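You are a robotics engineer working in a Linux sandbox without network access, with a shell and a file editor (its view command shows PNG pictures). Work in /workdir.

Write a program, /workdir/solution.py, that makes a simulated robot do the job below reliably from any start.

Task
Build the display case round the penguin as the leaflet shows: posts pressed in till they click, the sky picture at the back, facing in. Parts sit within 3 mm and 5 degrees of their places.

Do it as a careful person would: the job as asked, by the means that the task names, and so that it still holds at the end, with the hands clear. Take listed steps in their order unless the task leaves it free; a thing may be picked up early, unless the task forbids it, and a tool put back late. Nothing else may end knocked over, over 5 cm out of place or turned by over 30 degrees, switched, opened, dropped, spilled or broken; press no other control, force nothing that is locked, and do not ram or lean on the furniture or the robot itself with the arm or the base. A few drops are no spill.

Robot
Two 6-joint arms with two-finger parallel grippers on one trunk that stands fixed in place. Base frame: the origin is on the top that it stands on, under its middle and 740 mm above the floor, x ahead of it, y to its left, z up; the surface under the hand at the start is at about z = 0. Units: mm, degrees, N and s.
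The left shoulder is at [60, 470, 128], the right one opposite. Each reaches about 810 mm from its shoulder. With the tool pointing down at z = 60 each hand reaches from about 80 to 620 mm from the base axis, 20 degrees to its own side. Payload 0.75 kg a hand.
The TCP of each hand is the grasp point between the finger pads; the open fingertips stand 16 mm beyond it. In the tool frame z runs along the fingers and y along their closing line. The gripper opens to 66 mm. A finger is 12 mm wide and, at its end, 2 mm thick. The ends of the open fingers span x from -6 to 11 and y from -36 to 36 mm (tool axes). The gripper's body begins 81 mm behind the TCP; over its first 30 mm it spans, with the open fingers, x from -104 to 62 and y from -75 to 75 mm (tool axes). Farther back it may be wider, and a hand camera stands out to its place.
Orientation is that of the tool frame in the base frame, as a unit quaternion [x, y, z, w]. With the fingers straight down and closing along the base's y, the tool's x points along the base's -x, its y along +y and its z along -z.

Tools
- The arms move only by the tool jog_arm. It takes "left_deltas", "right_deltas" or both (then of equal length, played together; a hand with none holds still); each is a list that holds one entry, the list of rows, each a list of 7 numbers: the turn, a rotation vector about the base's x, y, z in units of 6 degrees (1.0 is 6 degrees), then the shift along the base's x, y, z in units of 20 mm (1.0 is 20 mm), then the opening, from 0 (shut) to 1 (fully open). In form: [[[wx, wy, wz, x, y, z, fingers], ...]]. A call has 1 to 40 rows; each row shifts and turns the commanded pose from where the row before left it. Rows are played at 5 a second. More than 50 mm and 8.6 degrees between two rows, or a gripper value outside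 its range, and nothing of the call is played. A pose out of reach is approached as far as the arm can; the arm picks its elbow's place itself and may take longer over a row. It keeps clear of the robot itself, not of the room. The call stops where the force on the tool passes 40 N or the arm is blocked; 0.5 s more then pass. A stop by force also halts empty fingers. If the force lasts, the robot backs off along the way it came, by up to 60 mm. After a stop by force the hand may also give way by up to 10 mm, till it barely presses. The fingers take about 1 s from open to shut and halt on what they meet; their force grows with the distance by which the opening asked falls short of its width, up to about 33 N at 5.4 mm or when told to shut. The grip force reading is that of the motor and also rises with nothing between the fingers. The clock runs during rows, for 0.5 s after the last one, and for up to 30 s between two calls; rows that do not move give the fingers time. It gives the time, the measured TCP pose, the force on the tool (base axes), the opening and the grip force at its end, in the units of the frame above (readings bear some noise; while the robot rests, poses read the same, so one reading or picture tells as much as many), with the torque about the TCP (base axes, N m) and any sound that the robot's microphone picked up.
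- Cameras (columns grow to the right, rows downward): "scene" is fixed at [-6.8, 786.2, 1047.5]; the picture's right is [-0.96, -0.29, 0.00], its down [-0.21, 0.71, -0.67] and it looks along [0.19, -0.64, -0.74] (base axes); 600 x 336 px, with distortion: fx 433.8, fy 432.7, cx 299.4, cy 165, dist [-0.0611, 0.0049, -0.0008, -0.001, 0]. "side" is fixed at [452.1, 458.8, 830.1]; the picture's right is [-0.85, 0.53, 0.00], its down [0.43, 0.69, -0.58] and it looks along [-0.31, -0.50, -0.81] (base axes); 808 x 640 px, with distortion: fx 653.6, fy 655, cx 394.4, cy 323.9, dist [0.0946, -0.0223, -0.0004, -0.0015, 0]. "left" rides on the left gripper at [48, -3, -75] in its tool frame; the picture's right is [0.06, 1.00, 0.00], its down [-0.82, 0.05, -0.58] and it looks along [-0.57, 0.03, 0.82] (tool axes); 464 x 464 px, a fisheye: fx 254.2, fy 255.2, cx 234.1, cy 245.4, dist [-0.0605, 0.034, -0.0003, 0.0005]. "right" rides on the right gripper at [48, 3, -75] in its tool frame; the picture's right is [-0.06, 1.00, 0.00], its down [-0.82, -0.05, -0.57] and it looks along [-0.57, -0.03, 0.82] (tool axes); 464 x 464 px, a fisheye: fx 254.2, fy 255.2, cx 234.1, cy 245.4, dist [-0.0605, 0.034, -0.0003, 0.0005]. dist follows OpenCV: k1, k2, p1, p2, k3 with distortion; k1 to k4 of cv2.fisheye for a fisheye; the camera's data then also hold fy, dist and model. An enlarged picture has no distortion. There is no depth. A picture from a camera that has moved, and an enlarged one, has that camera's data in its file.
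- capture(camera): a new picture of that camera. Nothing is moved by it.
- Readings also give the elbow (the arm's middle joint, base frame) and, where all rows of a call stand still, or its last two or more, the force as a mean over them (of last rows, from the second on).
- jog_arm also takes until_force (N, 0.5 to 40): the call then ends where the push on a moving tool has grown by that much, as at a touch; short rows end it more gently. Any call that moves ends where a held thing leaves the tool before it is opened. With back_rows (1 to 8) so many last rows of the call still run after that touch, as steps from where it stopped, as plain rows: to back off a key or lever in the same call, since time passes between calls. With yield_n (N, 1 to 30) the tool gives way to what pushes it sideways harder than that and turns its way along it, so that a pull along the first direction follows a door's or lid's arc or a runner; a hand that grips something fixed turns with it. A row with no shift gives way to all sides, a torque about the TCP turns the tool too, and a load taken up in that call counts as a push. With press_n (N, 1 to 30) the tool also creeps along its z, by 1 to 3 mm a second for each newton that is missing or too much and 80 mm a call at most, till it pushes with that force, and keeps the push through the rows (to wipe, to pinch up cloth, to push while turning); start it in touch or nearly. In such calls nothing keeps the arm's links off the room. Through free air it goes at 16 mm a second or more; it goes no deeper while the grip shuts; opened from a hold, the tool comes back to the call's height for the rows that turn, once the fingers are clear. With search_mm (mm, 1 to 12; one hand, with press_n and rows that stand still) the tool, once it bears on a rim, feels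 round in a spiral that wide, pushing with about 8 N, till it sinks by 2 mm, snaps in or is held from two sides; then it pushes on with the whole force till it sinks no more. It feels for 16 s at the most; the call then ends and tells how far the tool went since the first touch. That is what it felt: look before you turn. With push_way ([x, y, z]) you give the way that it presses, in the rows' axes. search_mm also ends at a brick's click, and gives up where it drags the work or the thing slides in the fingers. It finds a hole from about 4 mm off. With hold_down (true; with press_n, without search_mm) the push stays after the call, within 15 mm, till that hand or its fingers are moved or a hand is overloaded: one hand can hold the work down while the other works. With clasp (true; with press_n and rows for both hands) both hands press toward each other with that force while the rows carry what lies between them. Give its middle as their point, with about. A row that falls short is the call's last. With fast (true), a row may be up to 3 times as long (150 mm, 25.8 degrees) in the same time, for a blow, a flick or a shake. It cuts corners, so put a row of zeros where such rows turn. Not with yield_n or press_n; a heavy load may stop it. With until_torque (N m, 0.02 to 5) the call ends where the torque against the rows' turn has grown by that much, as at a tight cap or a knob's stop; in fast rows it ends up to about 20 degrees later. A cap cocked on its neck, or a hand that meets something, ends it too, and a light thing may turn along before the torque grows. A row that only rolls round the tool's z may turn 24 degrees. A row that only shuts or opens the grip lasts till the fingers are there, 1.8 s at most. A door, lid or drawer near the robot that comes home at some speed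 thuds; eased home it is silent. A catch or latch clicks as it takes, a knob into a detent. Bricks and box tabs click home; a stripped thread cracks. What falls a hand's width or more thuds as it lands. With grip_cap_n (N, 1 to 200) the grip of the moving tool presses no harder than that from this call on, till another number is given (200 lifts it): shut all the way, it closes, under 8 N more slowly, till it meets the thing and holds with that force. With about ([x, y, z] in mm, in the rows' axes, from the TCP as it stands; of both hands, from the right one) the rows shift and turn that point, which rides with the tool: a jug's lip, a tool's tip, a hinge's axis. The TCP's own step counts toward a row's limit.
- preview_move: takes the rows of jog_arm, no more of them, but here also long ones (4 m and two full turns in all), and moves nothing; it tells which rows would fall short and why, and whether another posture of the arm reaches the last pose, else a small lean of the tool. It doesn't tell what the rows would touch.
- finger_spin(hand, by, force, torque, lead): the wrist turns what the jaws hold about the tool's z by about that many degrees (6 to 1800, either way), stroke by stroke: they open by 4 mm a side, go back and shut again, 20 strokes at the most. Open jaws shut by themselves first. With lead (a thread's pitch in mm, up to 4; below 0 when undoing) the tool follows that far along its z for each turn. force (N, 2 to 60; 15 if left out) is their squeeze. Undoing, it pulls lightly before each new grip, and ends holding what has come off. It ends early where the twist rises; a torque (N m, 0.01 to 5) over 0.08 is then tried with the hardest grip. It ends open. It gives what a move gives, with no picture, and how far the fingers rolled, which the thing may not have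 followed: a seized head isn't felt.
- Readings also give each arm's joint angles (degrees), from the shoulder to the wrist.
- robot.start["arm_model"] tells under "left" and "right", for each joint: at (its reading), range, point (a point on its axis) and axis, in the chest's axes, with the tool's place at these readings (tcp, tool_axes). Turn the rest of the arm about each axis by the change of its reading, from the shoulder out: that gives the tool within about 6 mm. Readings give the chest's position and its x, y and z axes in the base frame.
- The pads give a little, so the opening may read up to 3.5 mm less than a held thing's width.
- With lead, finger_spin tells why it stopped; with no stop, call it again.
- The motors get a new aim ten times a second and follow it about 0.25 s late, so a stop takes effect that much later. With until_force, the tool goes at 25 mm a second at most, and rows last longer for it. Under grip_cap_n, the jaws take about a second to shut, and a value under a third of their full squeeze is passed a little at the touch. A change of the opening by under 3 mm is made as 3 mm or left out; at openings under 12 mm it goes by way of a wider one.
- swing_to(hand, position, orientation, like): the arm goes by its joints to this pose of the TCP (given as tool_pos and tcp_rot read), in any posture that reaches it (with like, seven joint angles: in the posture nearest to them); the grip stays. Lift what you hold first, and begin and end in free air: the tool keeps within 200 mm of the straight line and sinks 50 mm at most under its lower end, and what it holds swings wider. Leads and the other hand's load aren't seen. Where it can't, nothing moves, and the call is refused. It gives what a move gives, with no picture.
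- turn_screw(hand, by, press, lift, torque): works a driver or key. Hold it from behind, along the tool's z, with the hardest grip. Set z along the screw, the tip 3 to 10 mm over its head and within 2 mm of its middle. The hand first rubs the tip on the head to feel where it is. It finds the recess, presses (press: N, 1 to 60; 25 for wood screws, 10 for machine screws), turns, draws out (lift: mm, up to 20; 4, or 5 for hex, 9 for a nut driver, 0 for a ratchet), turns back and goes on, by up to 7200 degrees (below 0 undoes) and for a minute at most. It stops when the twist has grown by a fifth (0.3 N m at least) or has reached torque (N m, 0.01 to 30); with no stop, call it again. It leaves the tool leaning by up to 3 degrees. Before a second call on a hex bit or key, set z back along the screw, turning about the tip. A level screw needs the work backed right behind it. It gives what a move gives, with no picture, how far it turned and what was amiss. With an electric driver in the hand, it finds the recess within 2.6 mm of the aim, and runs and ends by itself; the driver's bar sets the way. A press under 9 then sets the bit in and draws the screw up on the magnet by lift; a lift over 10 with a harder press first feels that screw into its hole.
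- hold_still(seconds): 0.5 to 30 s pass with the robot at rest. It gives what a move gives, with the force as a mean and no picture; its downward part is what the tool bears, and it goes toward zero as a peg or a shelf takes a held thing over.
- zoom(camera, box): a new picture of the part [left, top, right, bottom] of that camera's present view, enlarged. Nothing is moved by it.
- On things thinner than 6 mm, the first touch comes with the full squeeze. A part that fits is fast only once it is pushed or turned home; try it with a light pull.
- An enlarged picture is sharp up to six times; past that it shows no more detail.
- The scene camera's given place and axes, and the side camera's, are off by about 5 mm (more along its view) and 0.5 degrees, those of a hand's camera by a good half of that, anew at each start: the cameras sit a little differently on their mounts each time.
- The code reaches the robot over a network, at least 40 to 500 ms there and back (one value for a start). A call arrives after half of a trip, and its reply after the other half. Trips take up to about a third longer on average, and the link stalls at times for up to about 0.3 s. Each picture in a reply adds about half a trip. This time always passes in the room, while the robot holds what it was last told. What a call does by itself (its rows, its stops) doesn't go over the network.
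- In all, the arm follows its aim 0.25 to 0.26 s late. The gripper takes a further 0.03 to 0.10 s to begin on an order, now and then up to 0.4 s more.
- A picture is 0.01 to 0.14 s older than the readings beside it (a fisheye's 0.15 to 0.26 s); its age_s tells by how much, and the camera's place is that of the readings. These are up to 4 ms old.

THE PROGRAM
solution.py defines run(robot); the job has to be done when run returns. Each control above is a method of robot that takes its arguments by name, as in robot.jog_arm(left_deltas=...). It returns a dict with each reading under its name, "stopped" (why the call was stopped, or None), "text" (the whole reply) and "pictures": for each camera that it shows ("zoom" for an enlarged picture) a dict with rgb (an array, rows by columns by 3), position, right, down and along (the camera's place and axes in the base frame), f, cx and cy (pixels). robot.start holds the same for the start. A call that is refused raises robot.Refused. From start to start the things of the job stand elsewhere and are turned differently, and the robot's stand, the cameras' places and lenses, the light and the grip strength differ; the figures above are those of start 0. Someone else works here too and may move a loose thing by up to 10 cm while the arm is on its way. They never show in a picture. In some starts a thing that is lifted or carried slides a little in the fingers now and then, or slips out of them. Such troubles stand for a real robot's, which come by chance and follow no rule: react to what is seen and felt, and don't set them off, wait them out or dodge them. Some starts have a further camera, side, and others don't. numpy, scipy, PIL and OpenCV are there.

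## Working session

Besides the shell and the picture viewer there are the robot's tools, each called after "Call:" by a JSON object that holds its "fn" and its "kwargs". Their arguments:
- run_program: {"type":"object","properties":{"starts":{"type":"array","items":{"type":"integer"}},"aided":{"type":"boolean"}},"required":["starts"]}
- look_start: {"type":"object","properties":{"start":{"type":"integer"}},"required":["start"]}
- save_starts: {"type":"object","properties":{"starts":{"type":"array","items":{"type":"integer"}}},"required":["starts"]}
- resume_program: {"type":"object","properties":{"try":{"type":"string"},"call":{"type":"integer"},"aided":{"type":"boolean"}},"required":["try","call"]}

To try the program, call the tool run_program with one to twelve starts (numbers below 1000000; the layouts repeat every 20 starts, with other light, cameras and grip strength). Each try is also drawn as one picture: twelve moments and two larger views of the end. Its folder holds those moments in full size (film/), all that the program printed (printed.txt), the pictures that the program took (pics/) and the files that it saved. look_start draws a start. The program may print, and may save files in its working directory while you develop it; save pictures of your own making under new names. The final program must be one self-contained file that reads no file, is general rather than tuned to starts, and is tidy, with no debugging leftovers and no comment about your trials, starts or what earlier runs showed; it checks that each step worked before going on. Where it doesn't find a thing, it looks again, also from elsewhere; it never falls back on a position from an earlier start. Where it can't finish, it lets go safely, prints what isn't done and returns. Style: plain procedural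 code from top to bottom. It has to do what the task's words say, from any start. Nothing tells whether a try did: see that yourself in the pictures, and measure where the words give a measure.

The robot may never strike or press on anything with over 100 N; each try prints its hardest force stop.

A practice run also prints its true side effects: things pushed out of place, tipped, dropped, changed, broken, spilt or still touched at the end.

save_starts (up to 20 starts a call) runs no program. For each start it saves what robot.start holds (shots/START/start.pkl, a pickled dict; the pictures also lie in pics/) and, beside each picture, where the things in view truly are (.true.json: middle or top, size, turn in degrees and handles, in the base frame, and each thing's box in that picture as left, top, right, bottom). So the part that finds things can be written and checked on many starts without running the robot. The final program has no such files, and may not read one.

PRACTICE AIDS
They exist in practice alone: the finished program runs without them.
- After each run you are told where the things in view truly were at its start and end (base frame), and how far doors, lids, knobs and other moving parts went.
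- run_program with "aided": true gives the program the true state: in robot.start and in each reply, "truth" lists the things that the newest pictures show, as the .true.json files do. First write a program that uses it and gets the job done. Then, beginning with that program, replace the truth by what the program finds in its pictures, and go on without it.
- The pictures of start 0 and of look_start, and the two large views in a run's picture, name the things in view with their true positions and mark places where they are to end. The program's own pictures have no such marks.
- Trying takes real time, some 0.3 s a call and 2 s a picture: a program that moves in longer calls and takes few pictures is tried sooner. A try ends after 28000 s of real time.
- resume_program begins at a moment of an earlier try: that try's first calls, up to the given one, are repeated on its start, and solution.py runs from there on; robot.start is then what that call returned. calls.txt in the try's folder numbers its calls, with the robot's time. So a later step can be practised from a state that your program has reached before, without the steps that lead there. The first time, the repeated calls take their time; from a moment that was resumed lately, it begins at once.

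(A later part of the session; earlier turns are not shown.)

Call:
{"fn": "run_program", "kwargs": {"starts": [713,715,716,718,719,721,727,728], "aided": true}}

```text
start 713: the program ran to its end; ended at 506 s after 377 calls; force stops 0; side effects: none; picture: runs/053_start713/film.png
truly, at the start (base frame, mm): sky pane middle [370.0, -215.0, 68.0], turned -90.0 degrees; clear pane middle [310.0, -215.0, 68.0], turned -90.0 degrees; clear pane middle [250.0, -215.0, 68.0], turned -90.0 degrees; clear pane middle [190.0, -215.0, 68.0], turned -90.0 degrees; case lid middle [248.0, 181.0, 22.0], turned 91.0 degrees; grooved corner post middle [355.0, 290.0, 75.0], turned -90.0 degrees; grooved corner post middle [355.0, 235.0, 75.0], turned -90.0 degrees; grooved corner post middle [355.0, 180.0, 75.0], turned -90.0 degrees; grooved corner post middle [355.0, 125.0, 75.0], turned -90.0 degrees; penguin plinth middle [275.0, 0.0, 54.0], turned -90.0 degrees; blue work board middle [295.0, 0.0, 16.0], turned -90.0 degrees; display case leaflet middle [561.0, -12.0, 133.0], turned -90.0 degrees
truly, at the end (base frame, mm): sky pane middle [370.0, -215.0, 68.0], turned -90.0 degrees; clear pane middle [310.0, -215.0, 68.0], turned -90.0 degrees; clear pane middle [250.0, -215.0, 68.0], turned -90.0 degrees; clear pane middle [190.0, -215.0, 68.0], turned -90.0 degrees; case lid middle [248.0, 181.0, 22.0], turned 90.0 degrees; grooved corner post middle [327.0, -52.0, 83.0], turned 1.0 degrees; grooved corner post middle [368.0, 212.0, 87.0], turned -100.0 degrees; grooved corner post middle [355.0, 176.0, 75.0], turned -90.0 degrees; grooved corner post middle [355.0, 125.0, 75.0], turned -90.0 degrees; penguin plinth middle [275.0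, 0.0, 54.0], turned -90.0 degrees; blue work board middle [295.0, 0.0, 16.0], turned -90.0 degrees; display case leaflet middle [561.0, -12.0, 133.0], turned -90.0 degrees; clay doughnut middle [240.0, 580.0, 9.0], turned 90.0 degrees
truly, parts that move: pink mailer right lid wing turns from 90 (shut) to 0 (open) degrees: 0 at the start, 0 to 0 on the way, 0 at the end; pink mailer right back ear turns from 90 (shut) to 0 (open) degrees: 0 at the start, 0 to 0 on the way, 0 at the end
Stopped, since harness ends. Not done: back right post, front right post, front left post, back left post, sky pane, left pane, right pane, front pane, lid.

start 715: the program ran to its end; ended at 509 s after 288 calls; force stops 0; side effects: none; picture: runs/053_start715/film.png
truly, at the start (base frame, mm): sky pane middle [370.0, -215.0, 68.0], turned -90.0 degrees; clear pane middle [310.0, -215.0, 68.0], turned -90.0 degrees; clear pane middle [250.0, -215.0, 68.0], turned -90.0 degrees; clear pane middle [190.0, -215.0, 68.0], turned -90.0 degrees; case lid middle [247.0, 255.0, 22.0], turned -10.0 degrees; grooved corner post middle [355.0, 290.0, 75.0], turned -90.0 degrees; grooved corner post middle [355.0, 235.0, 75.0], turned -90.0 degrees; grooved corner post middle [355.0, 180.0, 75.0], turned -90.0 degrees; grooved corner post middle [355.0, 125.0, 75.0], turned -90.0 degrees; penguin plinth middle [275.0, 0.0, 54.0], turned -90.0 degrees; blue work board middle [295.0, 0.0, 16.0], turned -90.0 degrees; display case leaflet middle [590.0, 2.0, 133.0], turned -89.0 degrees
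truly, at the end (base frame, mm): sky pane middle [370.0, -215.0, 68.0], turned -90.0 degrees; clear pane middle [310.0, -215.0, 68.0], turned -90.0 degrees; clear pane middle [250.0, -215.0, 68.0], turned -90.0 degrees; clear pane middle [190.0, -215.0, 68.0], turned -90.0 degrees; case lid middle [247.0, 255.0, 22.0], turned -10.0 degrees; grooved corner post middle [327.0, -52.0, 83.0], turned 0.0 degrees; grooved corner post middle [327.0, 201.0, 17.0], turned 0.0 degrees; grooved corner post middle [355.0, 180.0, 75.0], turned -90.0 degrees; grooved corner post middle [355.0, 125.0, 75.0], turned -90.0 degrees; penguin plinth middle [275.0, 0.0, 54.0], turned -90.0 degrees; blue work board middle [295.0, 0.0, 16.0], turned -90.0 degrees; display case leaflet middle [590.0, 2.0, 133.0], turned -89.0 degrees; clay doughnut middle [240.0, 580.0, 9.0], turned 90.0 degrees
truly, parts that move: pink mailer right inner wall turns from 90 (shut) to 0 (open) degrees: 0 at the start, 0 to 0 on the way, 0 at the end; pink mailer right lid wing turns from 90 (shut) to 0 (open) degrees: 0 at the start, 0 to 0 on the way, 0 at the end; pink mailer right back ear turns from 90 (shut) to 0 (open) degrees: 0 at the start, 0 to 0 on the way, 0 at the end
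Stopped, since harness ends. Not done: back right post, front right post, front left post, back left post, sky pane, left pane, right pane, front pane, lid.

start 716: the program ran to its end; ended at 1011 s after 644 calls; force stops 0; side effects: none; picture: runs/053_start716/film.png
truly, at the start (base frame, mm): sky pane middle [370.0, -215.0, 68.0], turned -90.0 degrees; clear pane middle [310.0, -215.0, 68.0], turned -90.0 degrees; clear pane middle [250.0, -215.0, 68.0], turned -90.0 degrees; clear pane middle [190.0, -215.0, 68.0], turned -90.0 degrees; case lid middle [148.0, 215.0, 22.0], turned -15.0 degrees; grooved corner post middle [355.0, 290.0, 75.0], turned -90.0 degrees; grooved corner post middle [355.0, 235.0, 75.0], turned -90.0 degrees; grooved corner post middle [355.0, 180.0, 75.0], turned -90.0 degrees; grooved corner post middle [355.0, 125.0, 75.0], turned -90.0 degrees; penguin plinth middle [275.0, 0.0, 54.0], turned -90.0 degrees; blue work board middle [295.0, 0.0, 16.0], turned -90.0 degrees; display case leaflet middle [582.0, -81.0, 133.0], turned -92.0 degrees
truly, at the end (base frame, mm): sky pane middle [370.0, -215.0, 68.0], turned -90.0 degrees; clear pane middle [310.0, -215.0, 68.0], turned -90.0 degrees; clear pane middle [250.0, -215.0, 68.0], turned -90.0 degrees; clear pane middle [190.0, -215.0, 68.0], turned -90.0 degrees; case lid middle [148.0, 215.0, 22.0], turned -15.0 degrees; grooved corner post middle [327.0, -53.0, 83.0], turned -89.0 degrees; grooved corner post middle [223.0, -55.0, 83.0], turned 1.0 degrees; grooved corner post middle [221.0, 49.0, 83.0], turned 91.0 degrees; grooved corner post middle [325.0, 51.0, 83.0], turned -178.0 degrees; penguin plinth middle [274.0, -2.0, 54.0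], turned -89.0 degrees; blue work board middle [295.0, 0.0, 16.0], turned -90.0 degrees; display case leaflet middle [582.0, -81.0, 133.0], turned -92.0 degrees; clay doughnut middle [240.0, 580.0, 9.0], turned 90.0 degrees
truly, parts that move: pink mailer right lid wing turns from 90 (shut) to 0 (open) degrees: 0 at the start, 0 to 0 on the way, 0 at the end; pink mailer right inner wall turns from 90 (shut) to 0 (open) degrees: 0 at the start, 0 to 0 on the way, 0 at the end; pink mailer right back ear turns from 90 (shut) to 0 (open) degrees: 0 at the start, 0 to 0 on the way, 0 at the end; pink mailer right outer wall turns from 90 (shut) to 0 (open) degrees: -0 at the start, -0 to -0 on the way, -0 at the end
The display case is built.

start 718: the program ran to its end; ended at 218 s after 157 calls; force stops 0; side effects: none; picture: runs/053_start718/film.png
truly, at the start (base frame, mm): sky pane middle [370.0, -215.0, 68.0], turned -90.0 degrees; clear pane middle [310.0, -215.0, 68.0], turned -90.0 degrees; clear pane middle [250.0, -215.0, 68.0], turned -90.0 degrees; clear pane middle [190.0, -215.0, 68.0], turned -90.0 degrees; case lid middle [151.0, 177.0, 22.0], turned -1.0 degrees; grooved corner post middle [355.0, 290.0, 75.0], turned -90.0 degrees; grooved corner post middle [355.0, 235.0, 75.0], turned -90.0 degrees; grooved corner post middle [355.0, 180.0, 75.0], turned -90.0 degrees; grooved corner post middle [355.0, 125.0, 75.0], turned -90.0 degrees; penguin plinth middle [275.0, 0.0, 54.0], turned -90.0 degrees; blue work board middle [295.0, 0.0, 16.0], turned -90.0 degrees; display case leaflet middle [571.0, -27.0, 133.0], turned -93.0 degrees
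truly, at the end (base frame, mm): sky pane middle [370.0, -215.0, 68.0], turned -90.0 degrees; clear pane middle [310.0, -215.0, 68.0], turned -90.0 degrees; clear pane middle [250.0, -215.0, 68.0], turned -90.0 degrees; clear pane middle [190.0, -215.0, 68.0], turned -90.0 degrees; case lid middle [151.0, 177.0, 22.0], turned -1.0 degrees; grooved corner post middle [419.0, 293.0, 23.0], turned -88.0 degrees; grooved corner post middle [355.0, 235.0, 75.0], turned -90.0 degrees; grooved corner post middle [355.0, 180.0, 75.0], turned -90.0 degrees; grooved corner post middle [355.0, 125.0, 75.0], turned -90.0 degrees; penguin plinth middle [275.0, 0.0, 54.0], turned -90.0 degrees; blue work board middle [295.0, 0.0, 16.0], turned -90.0 degrees; display case leaflet middle [571.0, -27.0, 133.0], turned -93.0 degrees; clay doughnut middle [240.0, 580.0, 9.0], turned 90.0 degrees
Stopped, since harness ends. Not done: back right post, front right post, front left post, back left post, sky pane, left pane, right pane, front pane, lid.

start 719: the program ran to its end; ended at 244 s after 167 calls; force stops 0; side effects: none; picture: runs/053_start719/film.png
truly, at the start (base frame, mm): sky pane middle [420.0, -165.0, 68.0], turned -90.0 degrees; clear pane middle [360.0, -165.0, 68.0], turned -90.0 degrees; clear pane middle [300.0, -165.0, 68.0], turned -90.0 degrees; clear pane middle [240.0, -165.0, 68.0], turned -90.0 degrees; case lid middle [287.0, 348.0, 22.0], turned 12.0 degrees; grooved corner post middle [405.0, 340.0, 75.0], turned -90.0 degrees; grooved corner post middle [405.0, 285.0, 75.0], turned -90.0 degrees; grooved corner post middle [405.0, 230.0, 75.0], turned -90.0 degrees; grooved corner post middle [405.0, 175.0, 75.0],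 turned -90.0 degrees; penguin plinth middle [325.0, 50.0, 54.0], turned -90.0 degrees; blue work board middle [345.0, 50.0, 16.0], turned -90.0 degrees; display case leaflet middle [641.0, 57.0, 133.0], turned -89.0 degrees; clay doughnut middle [290.0, 630.0, 9.0], turned 90.0 degrees
truly, at the end (base frame, mm): sky pane middle [420.0, -165.0, 68.0], turned -90.0 degrees; clear pane middle [360.0, -165.0, 68.0], turned -90.0 degrees; clear pane middle [300.0, -165.0, 68.0], turned -90.0 degrees; clear pane middle [240.0, -165.0, 68.0], turned -90.0 degrees; case lid middle [287.0, 348.0, 22.0], turned 12.0 degrees; grooved corner post middle [449.0, 486.0, 8.0], turned -24.0 degrees; grooved corner post middle [405.0, 285.0, 75.0], turned -90.0 degrees; grooved corner post middle [405.0, 230.0, 75.0], turned -90.0 degrees; grooved corner post middle [405.0, 175.0, 75.0], turned -90.0 degrees; penguin plinth middle [325.0, 50.0, 54.0], turned -90.0 degrees; blue work board middle [345.0, 50.0, 16.0], turned -90.0 degrees; display case leaflet middle [641.0, 57.0, 133.0], turned -89.0 degrees; clay doughnut middle [290.0, 630.0, 9.0], turned 90.0 degrees
truly, parts that move: pink mailer right lid wing turns from 90 (shut) to 0 (open) degrees: 0 at the start, 0 to 0 on the way, 0 at the end; pink mailer right back ear turns from 90 (shut) to 0 (open) degrees: 0 at the start, 0 to 0 on the way, 0 at the end
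Stopped, since harness ends. Not done: back right post, front right post, front left post, back left post, sky pane, left pane, right pane, front pane, lid.

start 721: the program ran to its end; ended at 766 s after 530 calls; force stops 0; side effects: none; picture: runs/053_start721/film.png
truly, at the start (base frame, mm): sky pane middle [420.0, -165.0, 68.0], turned -90.0 degrees; clear pane middle [360.0, -165.0, 68.0], turned -90.0 degrees; clear pane middle [300.0, -165.0, 68.0], turned -90.0 degrees; clear pane middle [240.0, -165.0, 68.0], turned -90.0 degrees; case lid middle [256.0, 329.0, 22.0], turned -93.0 degrees; grooved corner post middle [405.0, 340.0, 75.0], turned -90.0 degrees; grooved corner post middle [405.0, 285.0, 75.0], turned -90.0 degrees; grooved corner post middle [405.0, 230.0, 75.0], turned -90.0 degrees; grooved corner post middle [405.0, 175.0, 75.0], turned -90.0 degrees; penguin plinth middle [325.0, 50.0, 54.0], turned -90.0 degrees; blue work board middle [345.0, 50.0, 16.0], turned -90.0 degrees; display case leaflet middle [634.0, -27.0, 133.0], turned -90.0 degrees; clay doughnut middle [290.0, 630.0, 9.0], turned 90.0 degrees
truly, at the end (base frame, mm): sky pane middle [420.0, -165.0, 68.0], turned -90.0 degrees; clear pane middle [360.0, -165.0, 68.0], turned -90.0 degrees; clear pane middle [300.0, -165.0, 68.0], turned -90.0 degrees; clear pane middle [240.0, -165.0, 68.0], turned -90.0 degrees; case lid middle [255.0, 329.0, 22.0], turned -93.0 degrees; grooved corner post middle [376.0, -2.0, 83.0], turned 0.0 degrees; grooved corner post middle [272.0, -1.0, 83.0], turned -180.0 degrees; grooved corner post middle [410.0, 192.0, 90.0], turned -92.0 degrees; grooved corner post middle [405.0, 170.0, 75.0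], turned -90.0 degrees; penguin plinth middle [324.0, 51.0, 54.0], turned -90.0 degrees; blue work board middle [345.0, 50.0, 16.0], turned -90.0 degrees; display case leaflet middle [634.0, -27.0, 133.0], turned -90.0 degrees; clay doughnut middle [290.0, 630.0, 9.0], turned 90.0 degrees
truly, parts that move: pink mailer right lid wing turns from 90 (shut) to 0 (open) degrees: 0 at the start, 0 to 0 on the way, 0 at the end; pink mailer right inner wall turns from 90 (shut) to 0 (open) degrees: 0 at the start, 0 to 0 on the way, 0 at the end; pink mailer right back ear turns from 90 (shut) to 0 (open) degrees: 0 at the start, 0 to 0 on the way, 0 at the end
Stopped, since harness ends. Not done: back right post, front right post, front left post, back left post, sky pane, left pane, right pane, front pane, lid.

start 727: the program ran to its end; ended at 262 s after 221 calls; force stops 0; side effects: none; picture: runs/053_start727/film.png
truly, at the start (base frame, mm): sky pane middle [420.0, -265.0, 68.0], turned -90.0 degrees; clear pane middle [360.0, -265.0, 68.0], turned -90.0 degrees; clear pane middle [300.0, -265.0, 68.0], turned -90.0 degrees; clear pane middle [240.0, -265.0, 68.0], turned -90.0 degrees; case lid middle [263.0, 218.0, 22.0], turned 65.0 degrees; grooved corner post middle [405.0, 240.0, 75.0], turned -90.0 degrees; grooved corner post middle [405.0, 185.0, 75.0], turned -90.0 degrees; grooved corner post middle [405.0, 130.0, 75.0], turned -90.0 degrees; grooved corner post middle [405.0, 75.0, 75.0], turned -90.0 degrees; penguin plinth middle [325.0, -50.0, 54.0], turned -90.0 degrees; blue work board middle [345.0, -50.0, 16.0], turned -90.0 degrees; display case leaflet middle [628.0, 3.0, 133.0], turned -91.0 degrees
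truly, at the end (base frame, mm): sky pane middle [420.0, -265.0, 68.0], turned -90.0 degrees; clear pane middle [360.0, -265.0, 68.0], turned -90.0 degrees; clear pane middle [300.0, -265.0, 68.0], turned -90.0 degrees; clear pane middle [240.0, -265.0, 68.0], turned -90.0 degrees; case lid middle [263.0, 218.0, 22.0], turned 65.0 degrees; grooved corner post middle [404.0, 323.0, 20.0], turned 85.0 degrees; grooved corner post middle [405.0, 185.0, 75.0], turned -90.0 degrees; grooved corner post middle [405.0, 130.0, 75.0], turned -90.0 degrees; grooved corner post middle [405.0, 75.0, 75.0], turned -90.0 degrees; penguin plinth middle [325.0, -50.0, 54.0], turned -90.0 degrees; blue work board middle [345.0, -50.0, 16.0], turned -90.0 degrees; display case leaflet middle [628.0, 3.0, 133.0], turned -91.0 degrees; clay doughnut middle [290.0, 530.0, 9.0], turned 90.0 degrees
Stopped, since harness ends. Not done: back right post, front right post, front left post, back left post, sky pane, left pane, right pane, front pane, lid.

start 728: the program ran to its end; ended at 478 s after 390 calls; force stops 0; side effects: none; picture: runs/053_start728/film.png
truly, at the start (base frame, mm): sky pane middle [370.0, -165.0, 68.0], turned -90.0 degrees; clear pane middle [310.0, -165.0, 68.0], turned -90.0 degrees; clear pane middle [250.0, -165.0, 68.0], turned -90.0 degrees; clear pane middle [190.0, -165.0, 68.0], turned -90.0 degrees; case lid middle [228.0, 353.0, 22.0], turned 89.0 degrees; grooved corner post middle [355.0, 340.0, 75.0], turned -90.0 degrees; grooved corner post middle [355.0, 285.0, 75.0], turned -90.0 degrees; grooved corner post middle [355.0, 230.0, 75.0], turned -90.0 degrees; grooved corner post middle [355.0, 175.0, 75.0],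 turned -90.0 degrees; penguin plinth middle [275.0, 50.0, 54.0], turned -90.0 degrees; blue work board middle [295.0, 50.0, 16.0], turned -90.0 degrees; display case leaflet middle [576.0, 70.0, 133.0], turned -89.0 degrees
truly, at the end (base frame, mm): sky pane middle [370.0, -165.0, 68.0], turned -90.0 degrees; clear pane middle [310.0, -165.0, 68.0], turned -90.0 degrees; clear pane middle [250.0, -165.0, 68.0], turned -90.0 degrees; clear pane middle [190.0, -165.0, 68.0], turned -90.0 degrees; case lid middle [228.0, 353.0, 22.0], turned 89.0 degrees; grooved corner post middle [327.0, -2.0, 83.0], turned 90.0 degrees; grooved corner post middle [323.0, 208.0, 62.0], turned -48.0 degrees; grooved corner post middle [355.0, 229.0, 75.0], turned -90.0 degrees; grooved corner post middle [358.0, 169.0, 75.0], turned -90.0 degrees; penguin plinth middle [275.0, 50.0, 54.0], turned -90.0 degrees; blue work board middle [295.0, 50.0, 16.0], turned -90.0 degrees; display case leaflet middle [582.0, 68.0, 133.0], turned -90.0 degrees; clay doughnut middle [240.0, 630.0, 9.0], turned 90.0 degrees
truly, parts that move: pink mailer right lid wing turns from 90 (shut) to 0 (open) degrees: 0 at the start, 0 to 0 on the way, 0 at the end; pink mailer right inner wall turns from 90 (shut) to 0 (open) degrees: 0 at the start, 0 to 0 on the way, 0 at the end; pink mailer right back ear turns from 90 (shut) to 0 (open) degrees: 0 at the start, 0 to 0 on the way, 0 at the end
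Stopped, since harness ends. Not done: back right post, front right post, front left post, back left post, sky pane, left pane, right pane, front pane, lid.
```

```bash
cd /workdir/src; ls; cat mk; wc -l *.py; dev=../dev; ls ../dev | tail -30
```

```text
a_base.py
b_arm.py
c_posts.py
d_panes.py
e_lid.py
f_job.py
mk
old1
old2
old3
old4
old5
old6
old7
old8
old9
x1.py
x10.py
x11.py
x12.py
x13.py
x14.py
x15.py
x16.py
x17.py
x2.py
x3.py
x4.py
x5.py
x6.py
x7.py
x8.py
x9.py
z_debug.py
#!/bin/bash
# mk [extra.py] : debug build ; mk final : stripped build
cd /workdir/src
if [ "$1" = final ]; then cat a_base.py b_arm.py c_posts.py d_panes.py e_lid.py f_job.py | grep -vE '^\s*(say|tell|note|trace|record)\(|# debug$' > ../solution.py
else cat a_base.py b_arm.py c_posts.py d_panes.py e_lid.py f_job.py z_debug.py $1 > ../solution.py; fi
python3 ../dev/lint.py ../solution.py
   430 a_base.py
   313 b_arm.py
   384 c_posts.py
   349 d_panes.py
   202 e_lid.py
    79 f_job.py
    74 x1.py
    51 x10.py
    25 x11.py
    37 x12.py
    30 x13.py
    70 x14.py
    95 x15.py
    32 x16.py
    54 x17.py
    74 x2.py
    14 x3.py
    22 x4.py
    12 x5.py
    28 x6.py
     6 x7.py
    27 x8.py
    23 x9.py
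    69 z_debug.py
  2500 total
t72.py
t73.py
t74.py
t75.py
t76.py
t77.py
t78.py
t79.py
t80.py
t81.py
t82.py
t83.py
t84.py
t85.py
t86.py
t87.py
t88.py
t89.py
t9.py
t90.py
t91.py
t92.py
t93.py
t94.py
t95.py
t96.py
u.py
v0.py
v1.py
v2.py
```

```bash
cd /workdir/src; cat c_posts.py
```

```text
# ---------------------------------------------------------------- the plinth

def watch(hand, place, heading):
    """Sends an empty hand to look down at a place on the case from its own side."""
    move(hand, shift(*apply(hand.kit.case, place)) @ spin(z=-heading * hand.side) @ aim((-135, 0, 85), 0, 38))


def case_model(kit, posts, screens=()):
    """The plinth and the upper parts of these posts, but for what the case itself and the screens hide."""
    def model(eye, reach):
        edges = np.concatenate([np.zeros((0, 3, 3))] + [outline(box, eye, 4, 0.5) for box in posts])
        parts = [("walnut", plinth_edges(eye)), ("any", edges[(edges[:, 0, 2] > 80) & (edges[:, 0, 2] < 139)])]
        return [(kind, edges[~hidden(edges[:, 0] + edges[:, 2], eye, [PENGUIN, *kit.posts, *screens])])
                for kind, edges in parts if len(edges)]

    return model


def fit_plinth(kit, guess, views, farthest):
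    """Fits the plinth's outline, which is sought up to farthest mm from guess."""
    reaches = [reach for reach in (14, 10, 6, 4, 2.5, 1.5) if reach <= farthest]
    return fit(guess, views, case_model(kit, []), guess[:3, 3], (0.01, 0.01, 5, 5, 5, 0.01), reaches)


def case_guess(view, case, model):
    """The pose, up to about 110 mm from this one, at which the case's outline has most contrast."""
    image = np.log(smooth(view) + 20)
    steps = np.arange(-18.0, 19, 4)
    shifts = np.stack(np.meshgrid(steps, steps, [0]), -1).reshape(-1, 3)
    guesses = []
    for x, y, yaw in product(range(-100, 101, 40), range(-100, 101, 40), range(-36, 37, 3)):
        pose = shift(x, y) @ case @ spin(z=yaw)
        scores = 0
        for kind, edges in model(apply(inverse(pose), view.pose[:3, 3]), 0):
            sides = (apply(pose, edges[:, 0] + way * edges[:, 2]) + shifts[:, None] for way in (-2.5, 2.5))
            inner, outer = (sample(image, pixels_of(view, points)) for points in sides)
            contrast = 2 * (outer - inner)[..., 2] if kind == "walnut" else 1.2 * np.linalg.norm(outer - inner, axis=2)
            scores = scores + np.tanh(contrast).mean(1)
        guesses.append((shift(*shifts[scores.argmax()]) @ pose, scores.max() - 0.001 * np.hypot(x, y)))
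    return max(guesses, key=lambda guess: guess[1])[0]


def find_case(hand):
    """Seeks the case, which stands loose, all round its last place; tells whether it is seen."""
    kit = hand.kit
    view = look(hand)[0]
    result = fit_plinth(kit, case_guess(view, kit.case, case_model(kit, kit.posts)), [view], 10)
    tell("case", result, kit.case)
    if result.edges < 15 or result.edge_share < 0.55:
        return False
    kit.case = result.pose
    return True


def see_case(hand, *points):
    """Follows small shifts of the plinth. Gives a close-up of it and of the points."""
    kit = hand.kit
    corners = apply(kit.case, [(x, y, z) for x in (-70, 70) for y in (-70, 70) for z in (9, 70)])
    view = look(hand, [*corners, *points])[1]
    result = fit_plinth(kit, kit.case, [view], 14)
    tell("case", result, kit.case)
    if result.edges < 15 or result.edge_share < 0.55:
        raise Trouble("the plinth is not to be seen")
    kit.case = result.pose
    return view


# ---------------------------------------------------------------- the posts
# A post's frame has its origin in the middle of its foot.

POST = (-8, -8, 0, 8, 8, 124)
POST_HOLD = aim((0, 0, 95), -90, 42) @ shift(z=-10)
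POST_LEAN = spin(x=-4.5, y=-4.5)
POST_SHAFT = [(x, y, z) for x in (-5.5, 5.5) for y in (-5.5, 5.5) for z in range(40, 66, 2)]
LYING = spin(z=90) @ spin(x=90)
POST_BED = shift(-10, 380, 8) @ LYING
GRIPPER = [(-110, -80, -250, 68, 80, -76), (-14, -28, -76, 16, 28, 14)]


def post_hold(height, tilt):
    return aim((0, 1.5, height), -90, tilt) @ shift(z=-10)


def post_model(eye, reach):
    """The lower part of a post: its outline and, if one faces the eye, a groove."""
    body = outline(POST, eye, 4, 0.5)
    bearing = np.degrees(np.arctan2(eye[1], eye[0]))
    facing = 90 * round(bearing / 90)
    groove = np.concatenate([edge((8, 2.2 * side, 16), (8, 2.2 * side, 72), (0, side, 0), 8) for side in (1, -1)])
    model = [("any", body[body[:, 0, 2] < 72])]
    return model + [("dark", groove @ spin(z=facing)[:3, :3].T)] * int(abs(bearing - facing) < 15)


def see_held_post(hand, other):
    """Finds, from both hands' cameras, how the post sits in the fingers; tells whether it could."""
    ends = [(0, 0, -25), (0, 0, 75)]
    views = [see_case(other, *apply(pose_of(hand), ends)), look(hand, apply(pose_of(hand), ends))[1]]
    hand.kit.case = fit_plinth(hand.kit, hand.kit.case, views, 6).pose
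    tool = tool_of(hand)
    gripped = tool @ inverse(hand.hold)
    marked = [(view, likeness(view, apply(pose_of(hand), POST_SHAFT))) for view in views]
    guess, clearness = find_slid(gripped, tool, post_model, marked, (-3, -1.5, 0, 1.5, 3))
    result = fit(guess, views, post_model, apply(guess, (0, 0, 90)), (1.5, 0.5, 0.4, 0.4, 1.5, 1.5), (3, 2, 1.2, 0.8))
    tell(f"post {clearness:.2f}", result, gripped)
    note("post", hand, None, result)
    if clearness < 0.4 or result.edge_share < 0.65:
        return False
    hand.held = inverse(tool) @ result.pose
    return True


def post_guess(views, others):
    """The likeliest place of a post that stands apart from the others, which are boxes and show its colour."""
    feet = np.stack(np.meshgrid(np.arange(-120, 161, 3), np.arange(-110, 331, 3), (9, 17, 25, 31)), -1).reshape(-1, 3)
    shafts = (np.reshape(others, (-1, 1, 2, 3)).mean(2) + POST_SHAFT - (0, 0, 40)).reshape(-1, 3)
    probes = [(0, aside, z, weight) for z in range(8, 121, 14)
              for aside, weight in ((-5, 1 / 18), (5, 1 / 18), (-15, -0.7 / 18), (15, -0.7 / 18))]
    scores = np.zeros((len(views), len(feet)))
    for view, score in zip(views, scores):
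        metal = blot(likeness(view, shafts), view, others)
        toward = (view.pose[:3, 3] - feet) * (1, 1, 0)
        toward /= np.linalg.norm(toward, axis=1)[:, None]
        across = np.cross(toward, DOWN)
        for near, aside, z, weight in (*probes, (16, 0, 0, -0.15), (-18, 0, 124, -0.15)):
            score += weight * sample(metal, pixels_of(view, feet + near * toward + aside * across + (0, 0, z)))
    return shift(*feet[np.argmax(scores.min(0) + scores.mean(0))])


def standing_posts(kit):
    """The boxes of the posts in the rack and in the plinth."""
    feet = [(*place, 9) for place in RACKED_POSTS if place in kit.racked]
    feet += [apply(kit.case, (x + 8, y + 8, 17)) for x, y, *_ in kit.posts]
    return [np.tile(foot, 2) + POST for foot in feet]


def crowding(hand, tool):
    """How badly the gripper would run into the kit with the tool at this pose, or overstretch the arm."""
    kit = hand.kit
    boxes = [POST_RACK, *standing_posts(kit), *(np.tile(kit.case[:3, 3], 2) + box for box in (PLINTH, PENGUIN))]
    points = np.concatenate([np.mgrid[x0:x1:5, y0:y1:5, z1:z0:-5].reshape(3, -1).T for x0, y0, z0, x1, y1, z1 in boxes])
    points = apply(inverse(tool), points)
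    struck = sum(((points > box[:3]) & (points < box[3:])).all(1).sum() for box in GRIPPER)
    return 3 * struck + max(stretch(hand, tool) - 560, 0)


def find_standing_post(hand, holes):
    """The pose of a post that stands in one of these holes or wherever it has dropped to, turned
    to its best side for gripping; None if none is seen."""
    def model(eye, reach):
        return [("any", outline(POST, eye, 4, 0.5))]

    spots = [aim((0, 230, 275), -90, 10), aim((-90, 200, 260), -30, 10)]
    views, close_ups = [], []
    for spot in spots:
        move(hand, spot)
        views += look(hand)
    guess = post_guess(views, standing_posts(hand.kit))
    say("STRAY guess", guess[:3, 3])
    note("stray0", hand, views[0], None, others=standing_posts(hand.kit))
    note("stray1", hand, views[1], None)
    for hole in holes:
        if np.linalg.norm(gap(hole, guess)[3:5]) < 8:
            return hole
    for spot in reversed(spots):
        move(hand, spot)
        close_ups.append(look(hand, apply(guess, [(0, 0, -20), (0, 0, 150)]))[1])
    note("stray2", hand, close_ups[0], None)
    note("stray3", hand, close_ups[1], None)
    results = [fit(guess @ spin(z=yaw), close_ups, model, guess[:3, 3], (0.01, 0.01, 8, 3, 3, 3), (8, 6, 4, 3, 2, 1.2))
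               for yaw in range(0, 90, 15)]
    result = max(results, key=lambda each: each.edge_share)
    tell("STRAY fit", result, np.eye(4))
    if result.edge_share < 0.8:
        return None
    poses = [result.pose @ spin(z=yaw) for yaw in range(0, 360, 90)]
    return min(poses, key=lambda pose: crowding(hand, pose @ POST_HOLD) + (abs(yaw_of(pose) - 25) / 20) ** 3)


def take_post(hand, post):
    for _ in range(3):
        move(hand, post @ shift(0, 30, 80) @ POST_HOLD)
        look(hand)
        grip(hand, 40, 1)
        move(hand, post @ shift(0, 20, 24) @ POST_HOLD, 80)
        look(hand)
        glide(hand, post @ POST_HOLD, post[:3, :3] @ (0, -20, -24), 6)
        grip(hand, 14, 4)
        if clasp(hand, POST_HOLD, 16):
            move(hand, shift(z=35) @ post, 40)
            move(hand, shift(z=161 - post[2, 3]) @ post)
            return
    raise Trouble("a post cannot be gripped")


def groove_guess(view, others):
    """The likeliest place and heading of a lying post's groove, a dark line between two pale grey
    ones, and how clearly it shows, from 0 to 1. others are boxes to pass over."""
    steps = np.arange(-330, 331, 1.5)
    grid = np.stack(np.meshgrid(steps, steps, [0]), -1)[:, :, 0]
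    plane = shift(0, 180, 28)
    marks = np.dstack([blot(view.image.min(2), view, others), np.exp(-(blueness(view.image) / 0.2) ** 4)])
    marks = sample(marks, pixels_of(view, apply(plane, grid))) * (steps < 200)[:, None]
    guesses = []
    for yaw in range(0, 180, 2):
        turned = sample(marks, (apply(spin(z=yaw), grid)[..., :2] - steps[0]) / 1.5)
        pale, grey = np.moveaxis(np.minimum(turned[:-6], turned[6:]), 2, 0)
        depth = grey * np.clip((pale - turned[3:-3, :, 0]) / 70, 0, 1)
        scores = cv2.blur(depth, (73, 1), borderType=cv2.BORDER_CONSTANT)
        guesses.append((plane @ spin(z=yaw) @ shift(*grid[3:-3].reshape(-1, 3)[scores.argmax()]), scores.max()))
    return max(guesses, key=lambda guess: guess[1])


def fallen_model(eye, reach):
    """A lying post's outline and upper groove. Its peg and the groove's blind end tell top from foot."""
    sides = [edge((2.2 * side, 8, 14), (2.2 * side, 8, 124), (side, 0, 0), 5) for side in (1, -1)]
    peg = outline((-2.5, -2.5, 124, 2.5, 2.5, 131), eye, 1.5, 1)
    return [("any", np.concatenate([outline(POST, eye, 4, 0.5), peg[peg[:, 0, 2] > 125.5]])),
            ("dark", np.concatenate([*sides, edge((-1.5, 8, 14), (1.5, 8, 14), DOWN, 0.6)]))]


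def fit_fallen_post(groove, eye, views):
    """Fits a lying post to the views: first for its height, along the line of sight from the eye that
    saw its groove, then for its ends."""
    def best(guesses, reaches):
        return max((fit(guess, views, fallen_model, groove[:3, 3], (6, 4, 1, 5, 5, 5), reaches) for guess in guesses),
                   key=lambda result: result.edges)

    sight = (eye - groove[:3, 3]) / (eye[2] - groove[2, 3])
    rough = best([shift(*rise * sight) @ groove @ shift(-62, 0, -8) @ LYING for rise in (-14, -7, 0, 7, 14)],
                 (8, 5, 3, 2, 1.2))
    return best([rough.pose @ shift(z=62 + along) @ spin(y=end) @ shift(z=-62)
                 for along in range(-56, 57, 7) for end in (0, 180)], (5, 3, 2, 1.2))


def find_fallen_post(hand):
    """The pose, y upward, of a post that has fallen over; None if none is seen."""
    for x, y in ((110, 230), (-10, 200), (110, 110), (40, 60)):
        move(hand, within_reach(hand, aim((x, y, 230), 0, 0)))
        view = look(hand)[0]
        groove, clearness = groove_guess(view, standing_posts(hand.kit))
        note("fallen_wide", hand, view, None, others=standing_posts(hand.kit))
        say("FALLEN guess", gap(groove, np.eye(4)) * DEG, clearness)
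        if clearness < 0.45:
            continue
        close_ups = []
        for aside in (-55, 55):
            move(hand, within_reach(hand, aim(apply(groove, (0, aside, 190)) + (15, -15, 0), -45, 0)))
            close_ups.append(look(hand, apply(groove, [(-110, 0, 0), (110, 0, 0)]))[1])
            note("fallen_close", hand, close_ups[-1], None, groove=groove, eye=view.pose[:3, 3])
        result = fit_fallen_post(groove, view.pose[:3, 3], close_ups)
        tell("FALLEN fit", result, LYING)
        if result.edge_share > 0.75:
            return result.pose
    return None


def pick_fallen_post(hand, post, hold):
    """Comes down on a lying post and lifts it, beginning and ending with the wrist unrolled. Where the
    wrist cannot roll far enough, the closing fingers turn the post the rest of the way."""
    tool = post @ hold
    outward = apply(hand.board, tool[:3, 3]) - hand.shoulder
    heading = np.degrees(np.arctan2(outward[1], outward[0]))
    roll = (yaw_of(post @ inverse(LYING)) - heading + 180) % 360 - 180
    tool = shift(*tool[:3, 3]) @ spin(z=np.clip(roll, -160, 160) - roll) @ shift(*-tool[:3, 3]) @ tool
    unrolled = within_reach(hand, aim((*tool[:2, 3], 190), heading, 0))
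    move(hand, unrolled)
    grip(hand, 38, 1)
    for height in (150, 70):
        move(hand, within_reach(hand, shift(z=height) @ tool), 100)
        look(hand)
    glide(hand, tool, DOWN, 6)
    trace("lying", hand, tool)
    grip(hand, 14, 4)
    held = clasp(hand, hold, 16)
    move(hand, shift(z=30) @ tool @ hand.held, 40)
    move(hand, within_reach(hand, shift(z=150) @ tool @ hand.held))
    move(hand, unrolled @ hand.held)
    if not held:
        raise Trouble("a fallen post cannot be gripped")


def raise_post(hand, post):
    """Lays a fallen post beside the board, where there is room to take it by its top, and sets it
    upright in the air."""
    plans = [(crowding(hand, post @ post_hold(height, tilt)) + 0.1 * abs(height - 62) + 0.2 * abs(tilt - 90), height, tilt)
             for height, tilt in product(range(14, 111, 8), range(66, 115, 8))]
    say("FALLEN plan", min(plans))
    pick_fallen_post(hand, post, post_hold(*min(plans)[1:]))
    for height in (160, 70):
        move(hand, shift(z=height) @ POST_BED)
        look(hand)
    glide(hand, POST_BED, DOWN, 6, (0, 0, 62))
    trace("bed", hand, POST_BED)
    release(hand, 38)
    move(hand, shift(z=100) @ pose_of(hand), 80)
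    pick_fallen_post(hand, POST_BED, post_hold(95, 52))
    move(hand, shift(60, 330, 161) @ spin(z=45))


def retake_post(hand, holes):
    """Takes up a post that has dropped. If it is not seen, the first of the holes is the place to feel for it."""
    post = find_standing_post(hand, holes)
    if post is not None:
        return take_post(hand, post)
    post = find_fallen_post(hand)
    if post is not None:
        return raise_post(hand, post)
    return take_post(hand, holes[0])


def enter_socket(hand, socket):
    """Dips the low corner of a leaning post into the socket and slides it, barely pressing, into
    the socket's corner, where the foot drops in; tells whether it did."""
    above = socket @ shift(1.3, -0.9, 0) @ POST_LEAN
    if np.linalg.norm(miss_of(hand, above)[1][:2]) > 5:
        return False
    glide(hand, above, DOWN, 3, limit=5)
    for _ in range(12):
        turn, miss = miss_of(hand, socket @ shift(-0.3, 0.7, 0) @ POST_LEAN)
        if miss[2] > 3:
            return glide(hand, socket @ shift(0.3, 0.2, -7) @ POST_LEAN, DOWN, 1.6, limit=9)
        nudge(hand, (*0.6 * miss[:2], np.clip(0.3 * (hand.force[2] - 5.5), -1, 0.6)), 0.3 * turn)
        trace("slide", hand, socket @ POST_LEAN)
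    return False


def press_post(hand, socket):
    """Sets an entered post upright and presses it down till it clicks or slides in the fingers."""
    for _ in range(8):
        turn, miss = miss_of(hand, socket)
        if np.abs(turn).max() < 0.008:
            break
        nudge(hand, (*0.6 * miss[:2], -1.0 if miss[2] < 11 else 0), 0.6 * turn)
        trace("right", hand, socket)
    for force in range(6, 37, 3):
        upright = shift(z=-miss_of(hand, socket)[1][2]) @ socket
        bear_down(hand, angles_for(hand, upright), force)
        trace("press", hand, socket, (0, 0, 0), force)
        if hand.kit.clicked or miss_of(hand, socket)[1][2] > 17 or hand.force[2] > 32:
            break
    bear_down(hand, hand.angles, 0)


def set_post(hand, other, socket):
    """Puts the held post in a socket, presses it till it clicks and lets go."""
    kit = hand.kit
    kit.clicked = False
    move(hand, kit.case @ shift(socket[0, 3], max(socket[1, 3], 0), 161))
    see_case(other)
    look(hand)
    for _ in range(4):
        move(hand, kit.case @ socket @ shift(z=42) @ POST_LEAN, 100)
        if not see_held_post(hand, other):
            say("NOT SEEN")
            move(other, shift(z=15) @ pose_of(other))
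            continue
        glide(hand, kit.case @ socket @ shift(1.3, -0.9, 15) @ POST_LEAN, DOWN, 5)
        if see_held_post(hand, other) and enter_socket(hand, kit.case @ socket):
            press_post(hand, kit.case @ socket)
        if kit.clicked:
            break
        say("NOT IN")
    else:
        raise Trouble("a post does not click into its socket")
    release(hand, 40)
    move(hand, shift(0, 20, 90) @ pose_of(hand), 80)


def fit_post(left, right, place, socket):
    """Takes a post from its place in the rack, or from where an earlier go has left it, to its socket."""
    say("POST", socket[:2, 3])
    kit, (x, y, _) = left.kit, socket[:3, 3]
    watch(right, (x, y, 120), 105 if x > 0 and y > 0 else 62)
    if place in kit.racked:
        kit.racked.remove(place)
        kit.clicked = False
        take_post(left, shift(*place, 9))
    elif left.origin is None:
        if kit.clicked:
            return
        retake_post(left, [shift(*place, 9), kit.case @ socket @ shift(z=-7)])
    set_post(left, right, socket)
```

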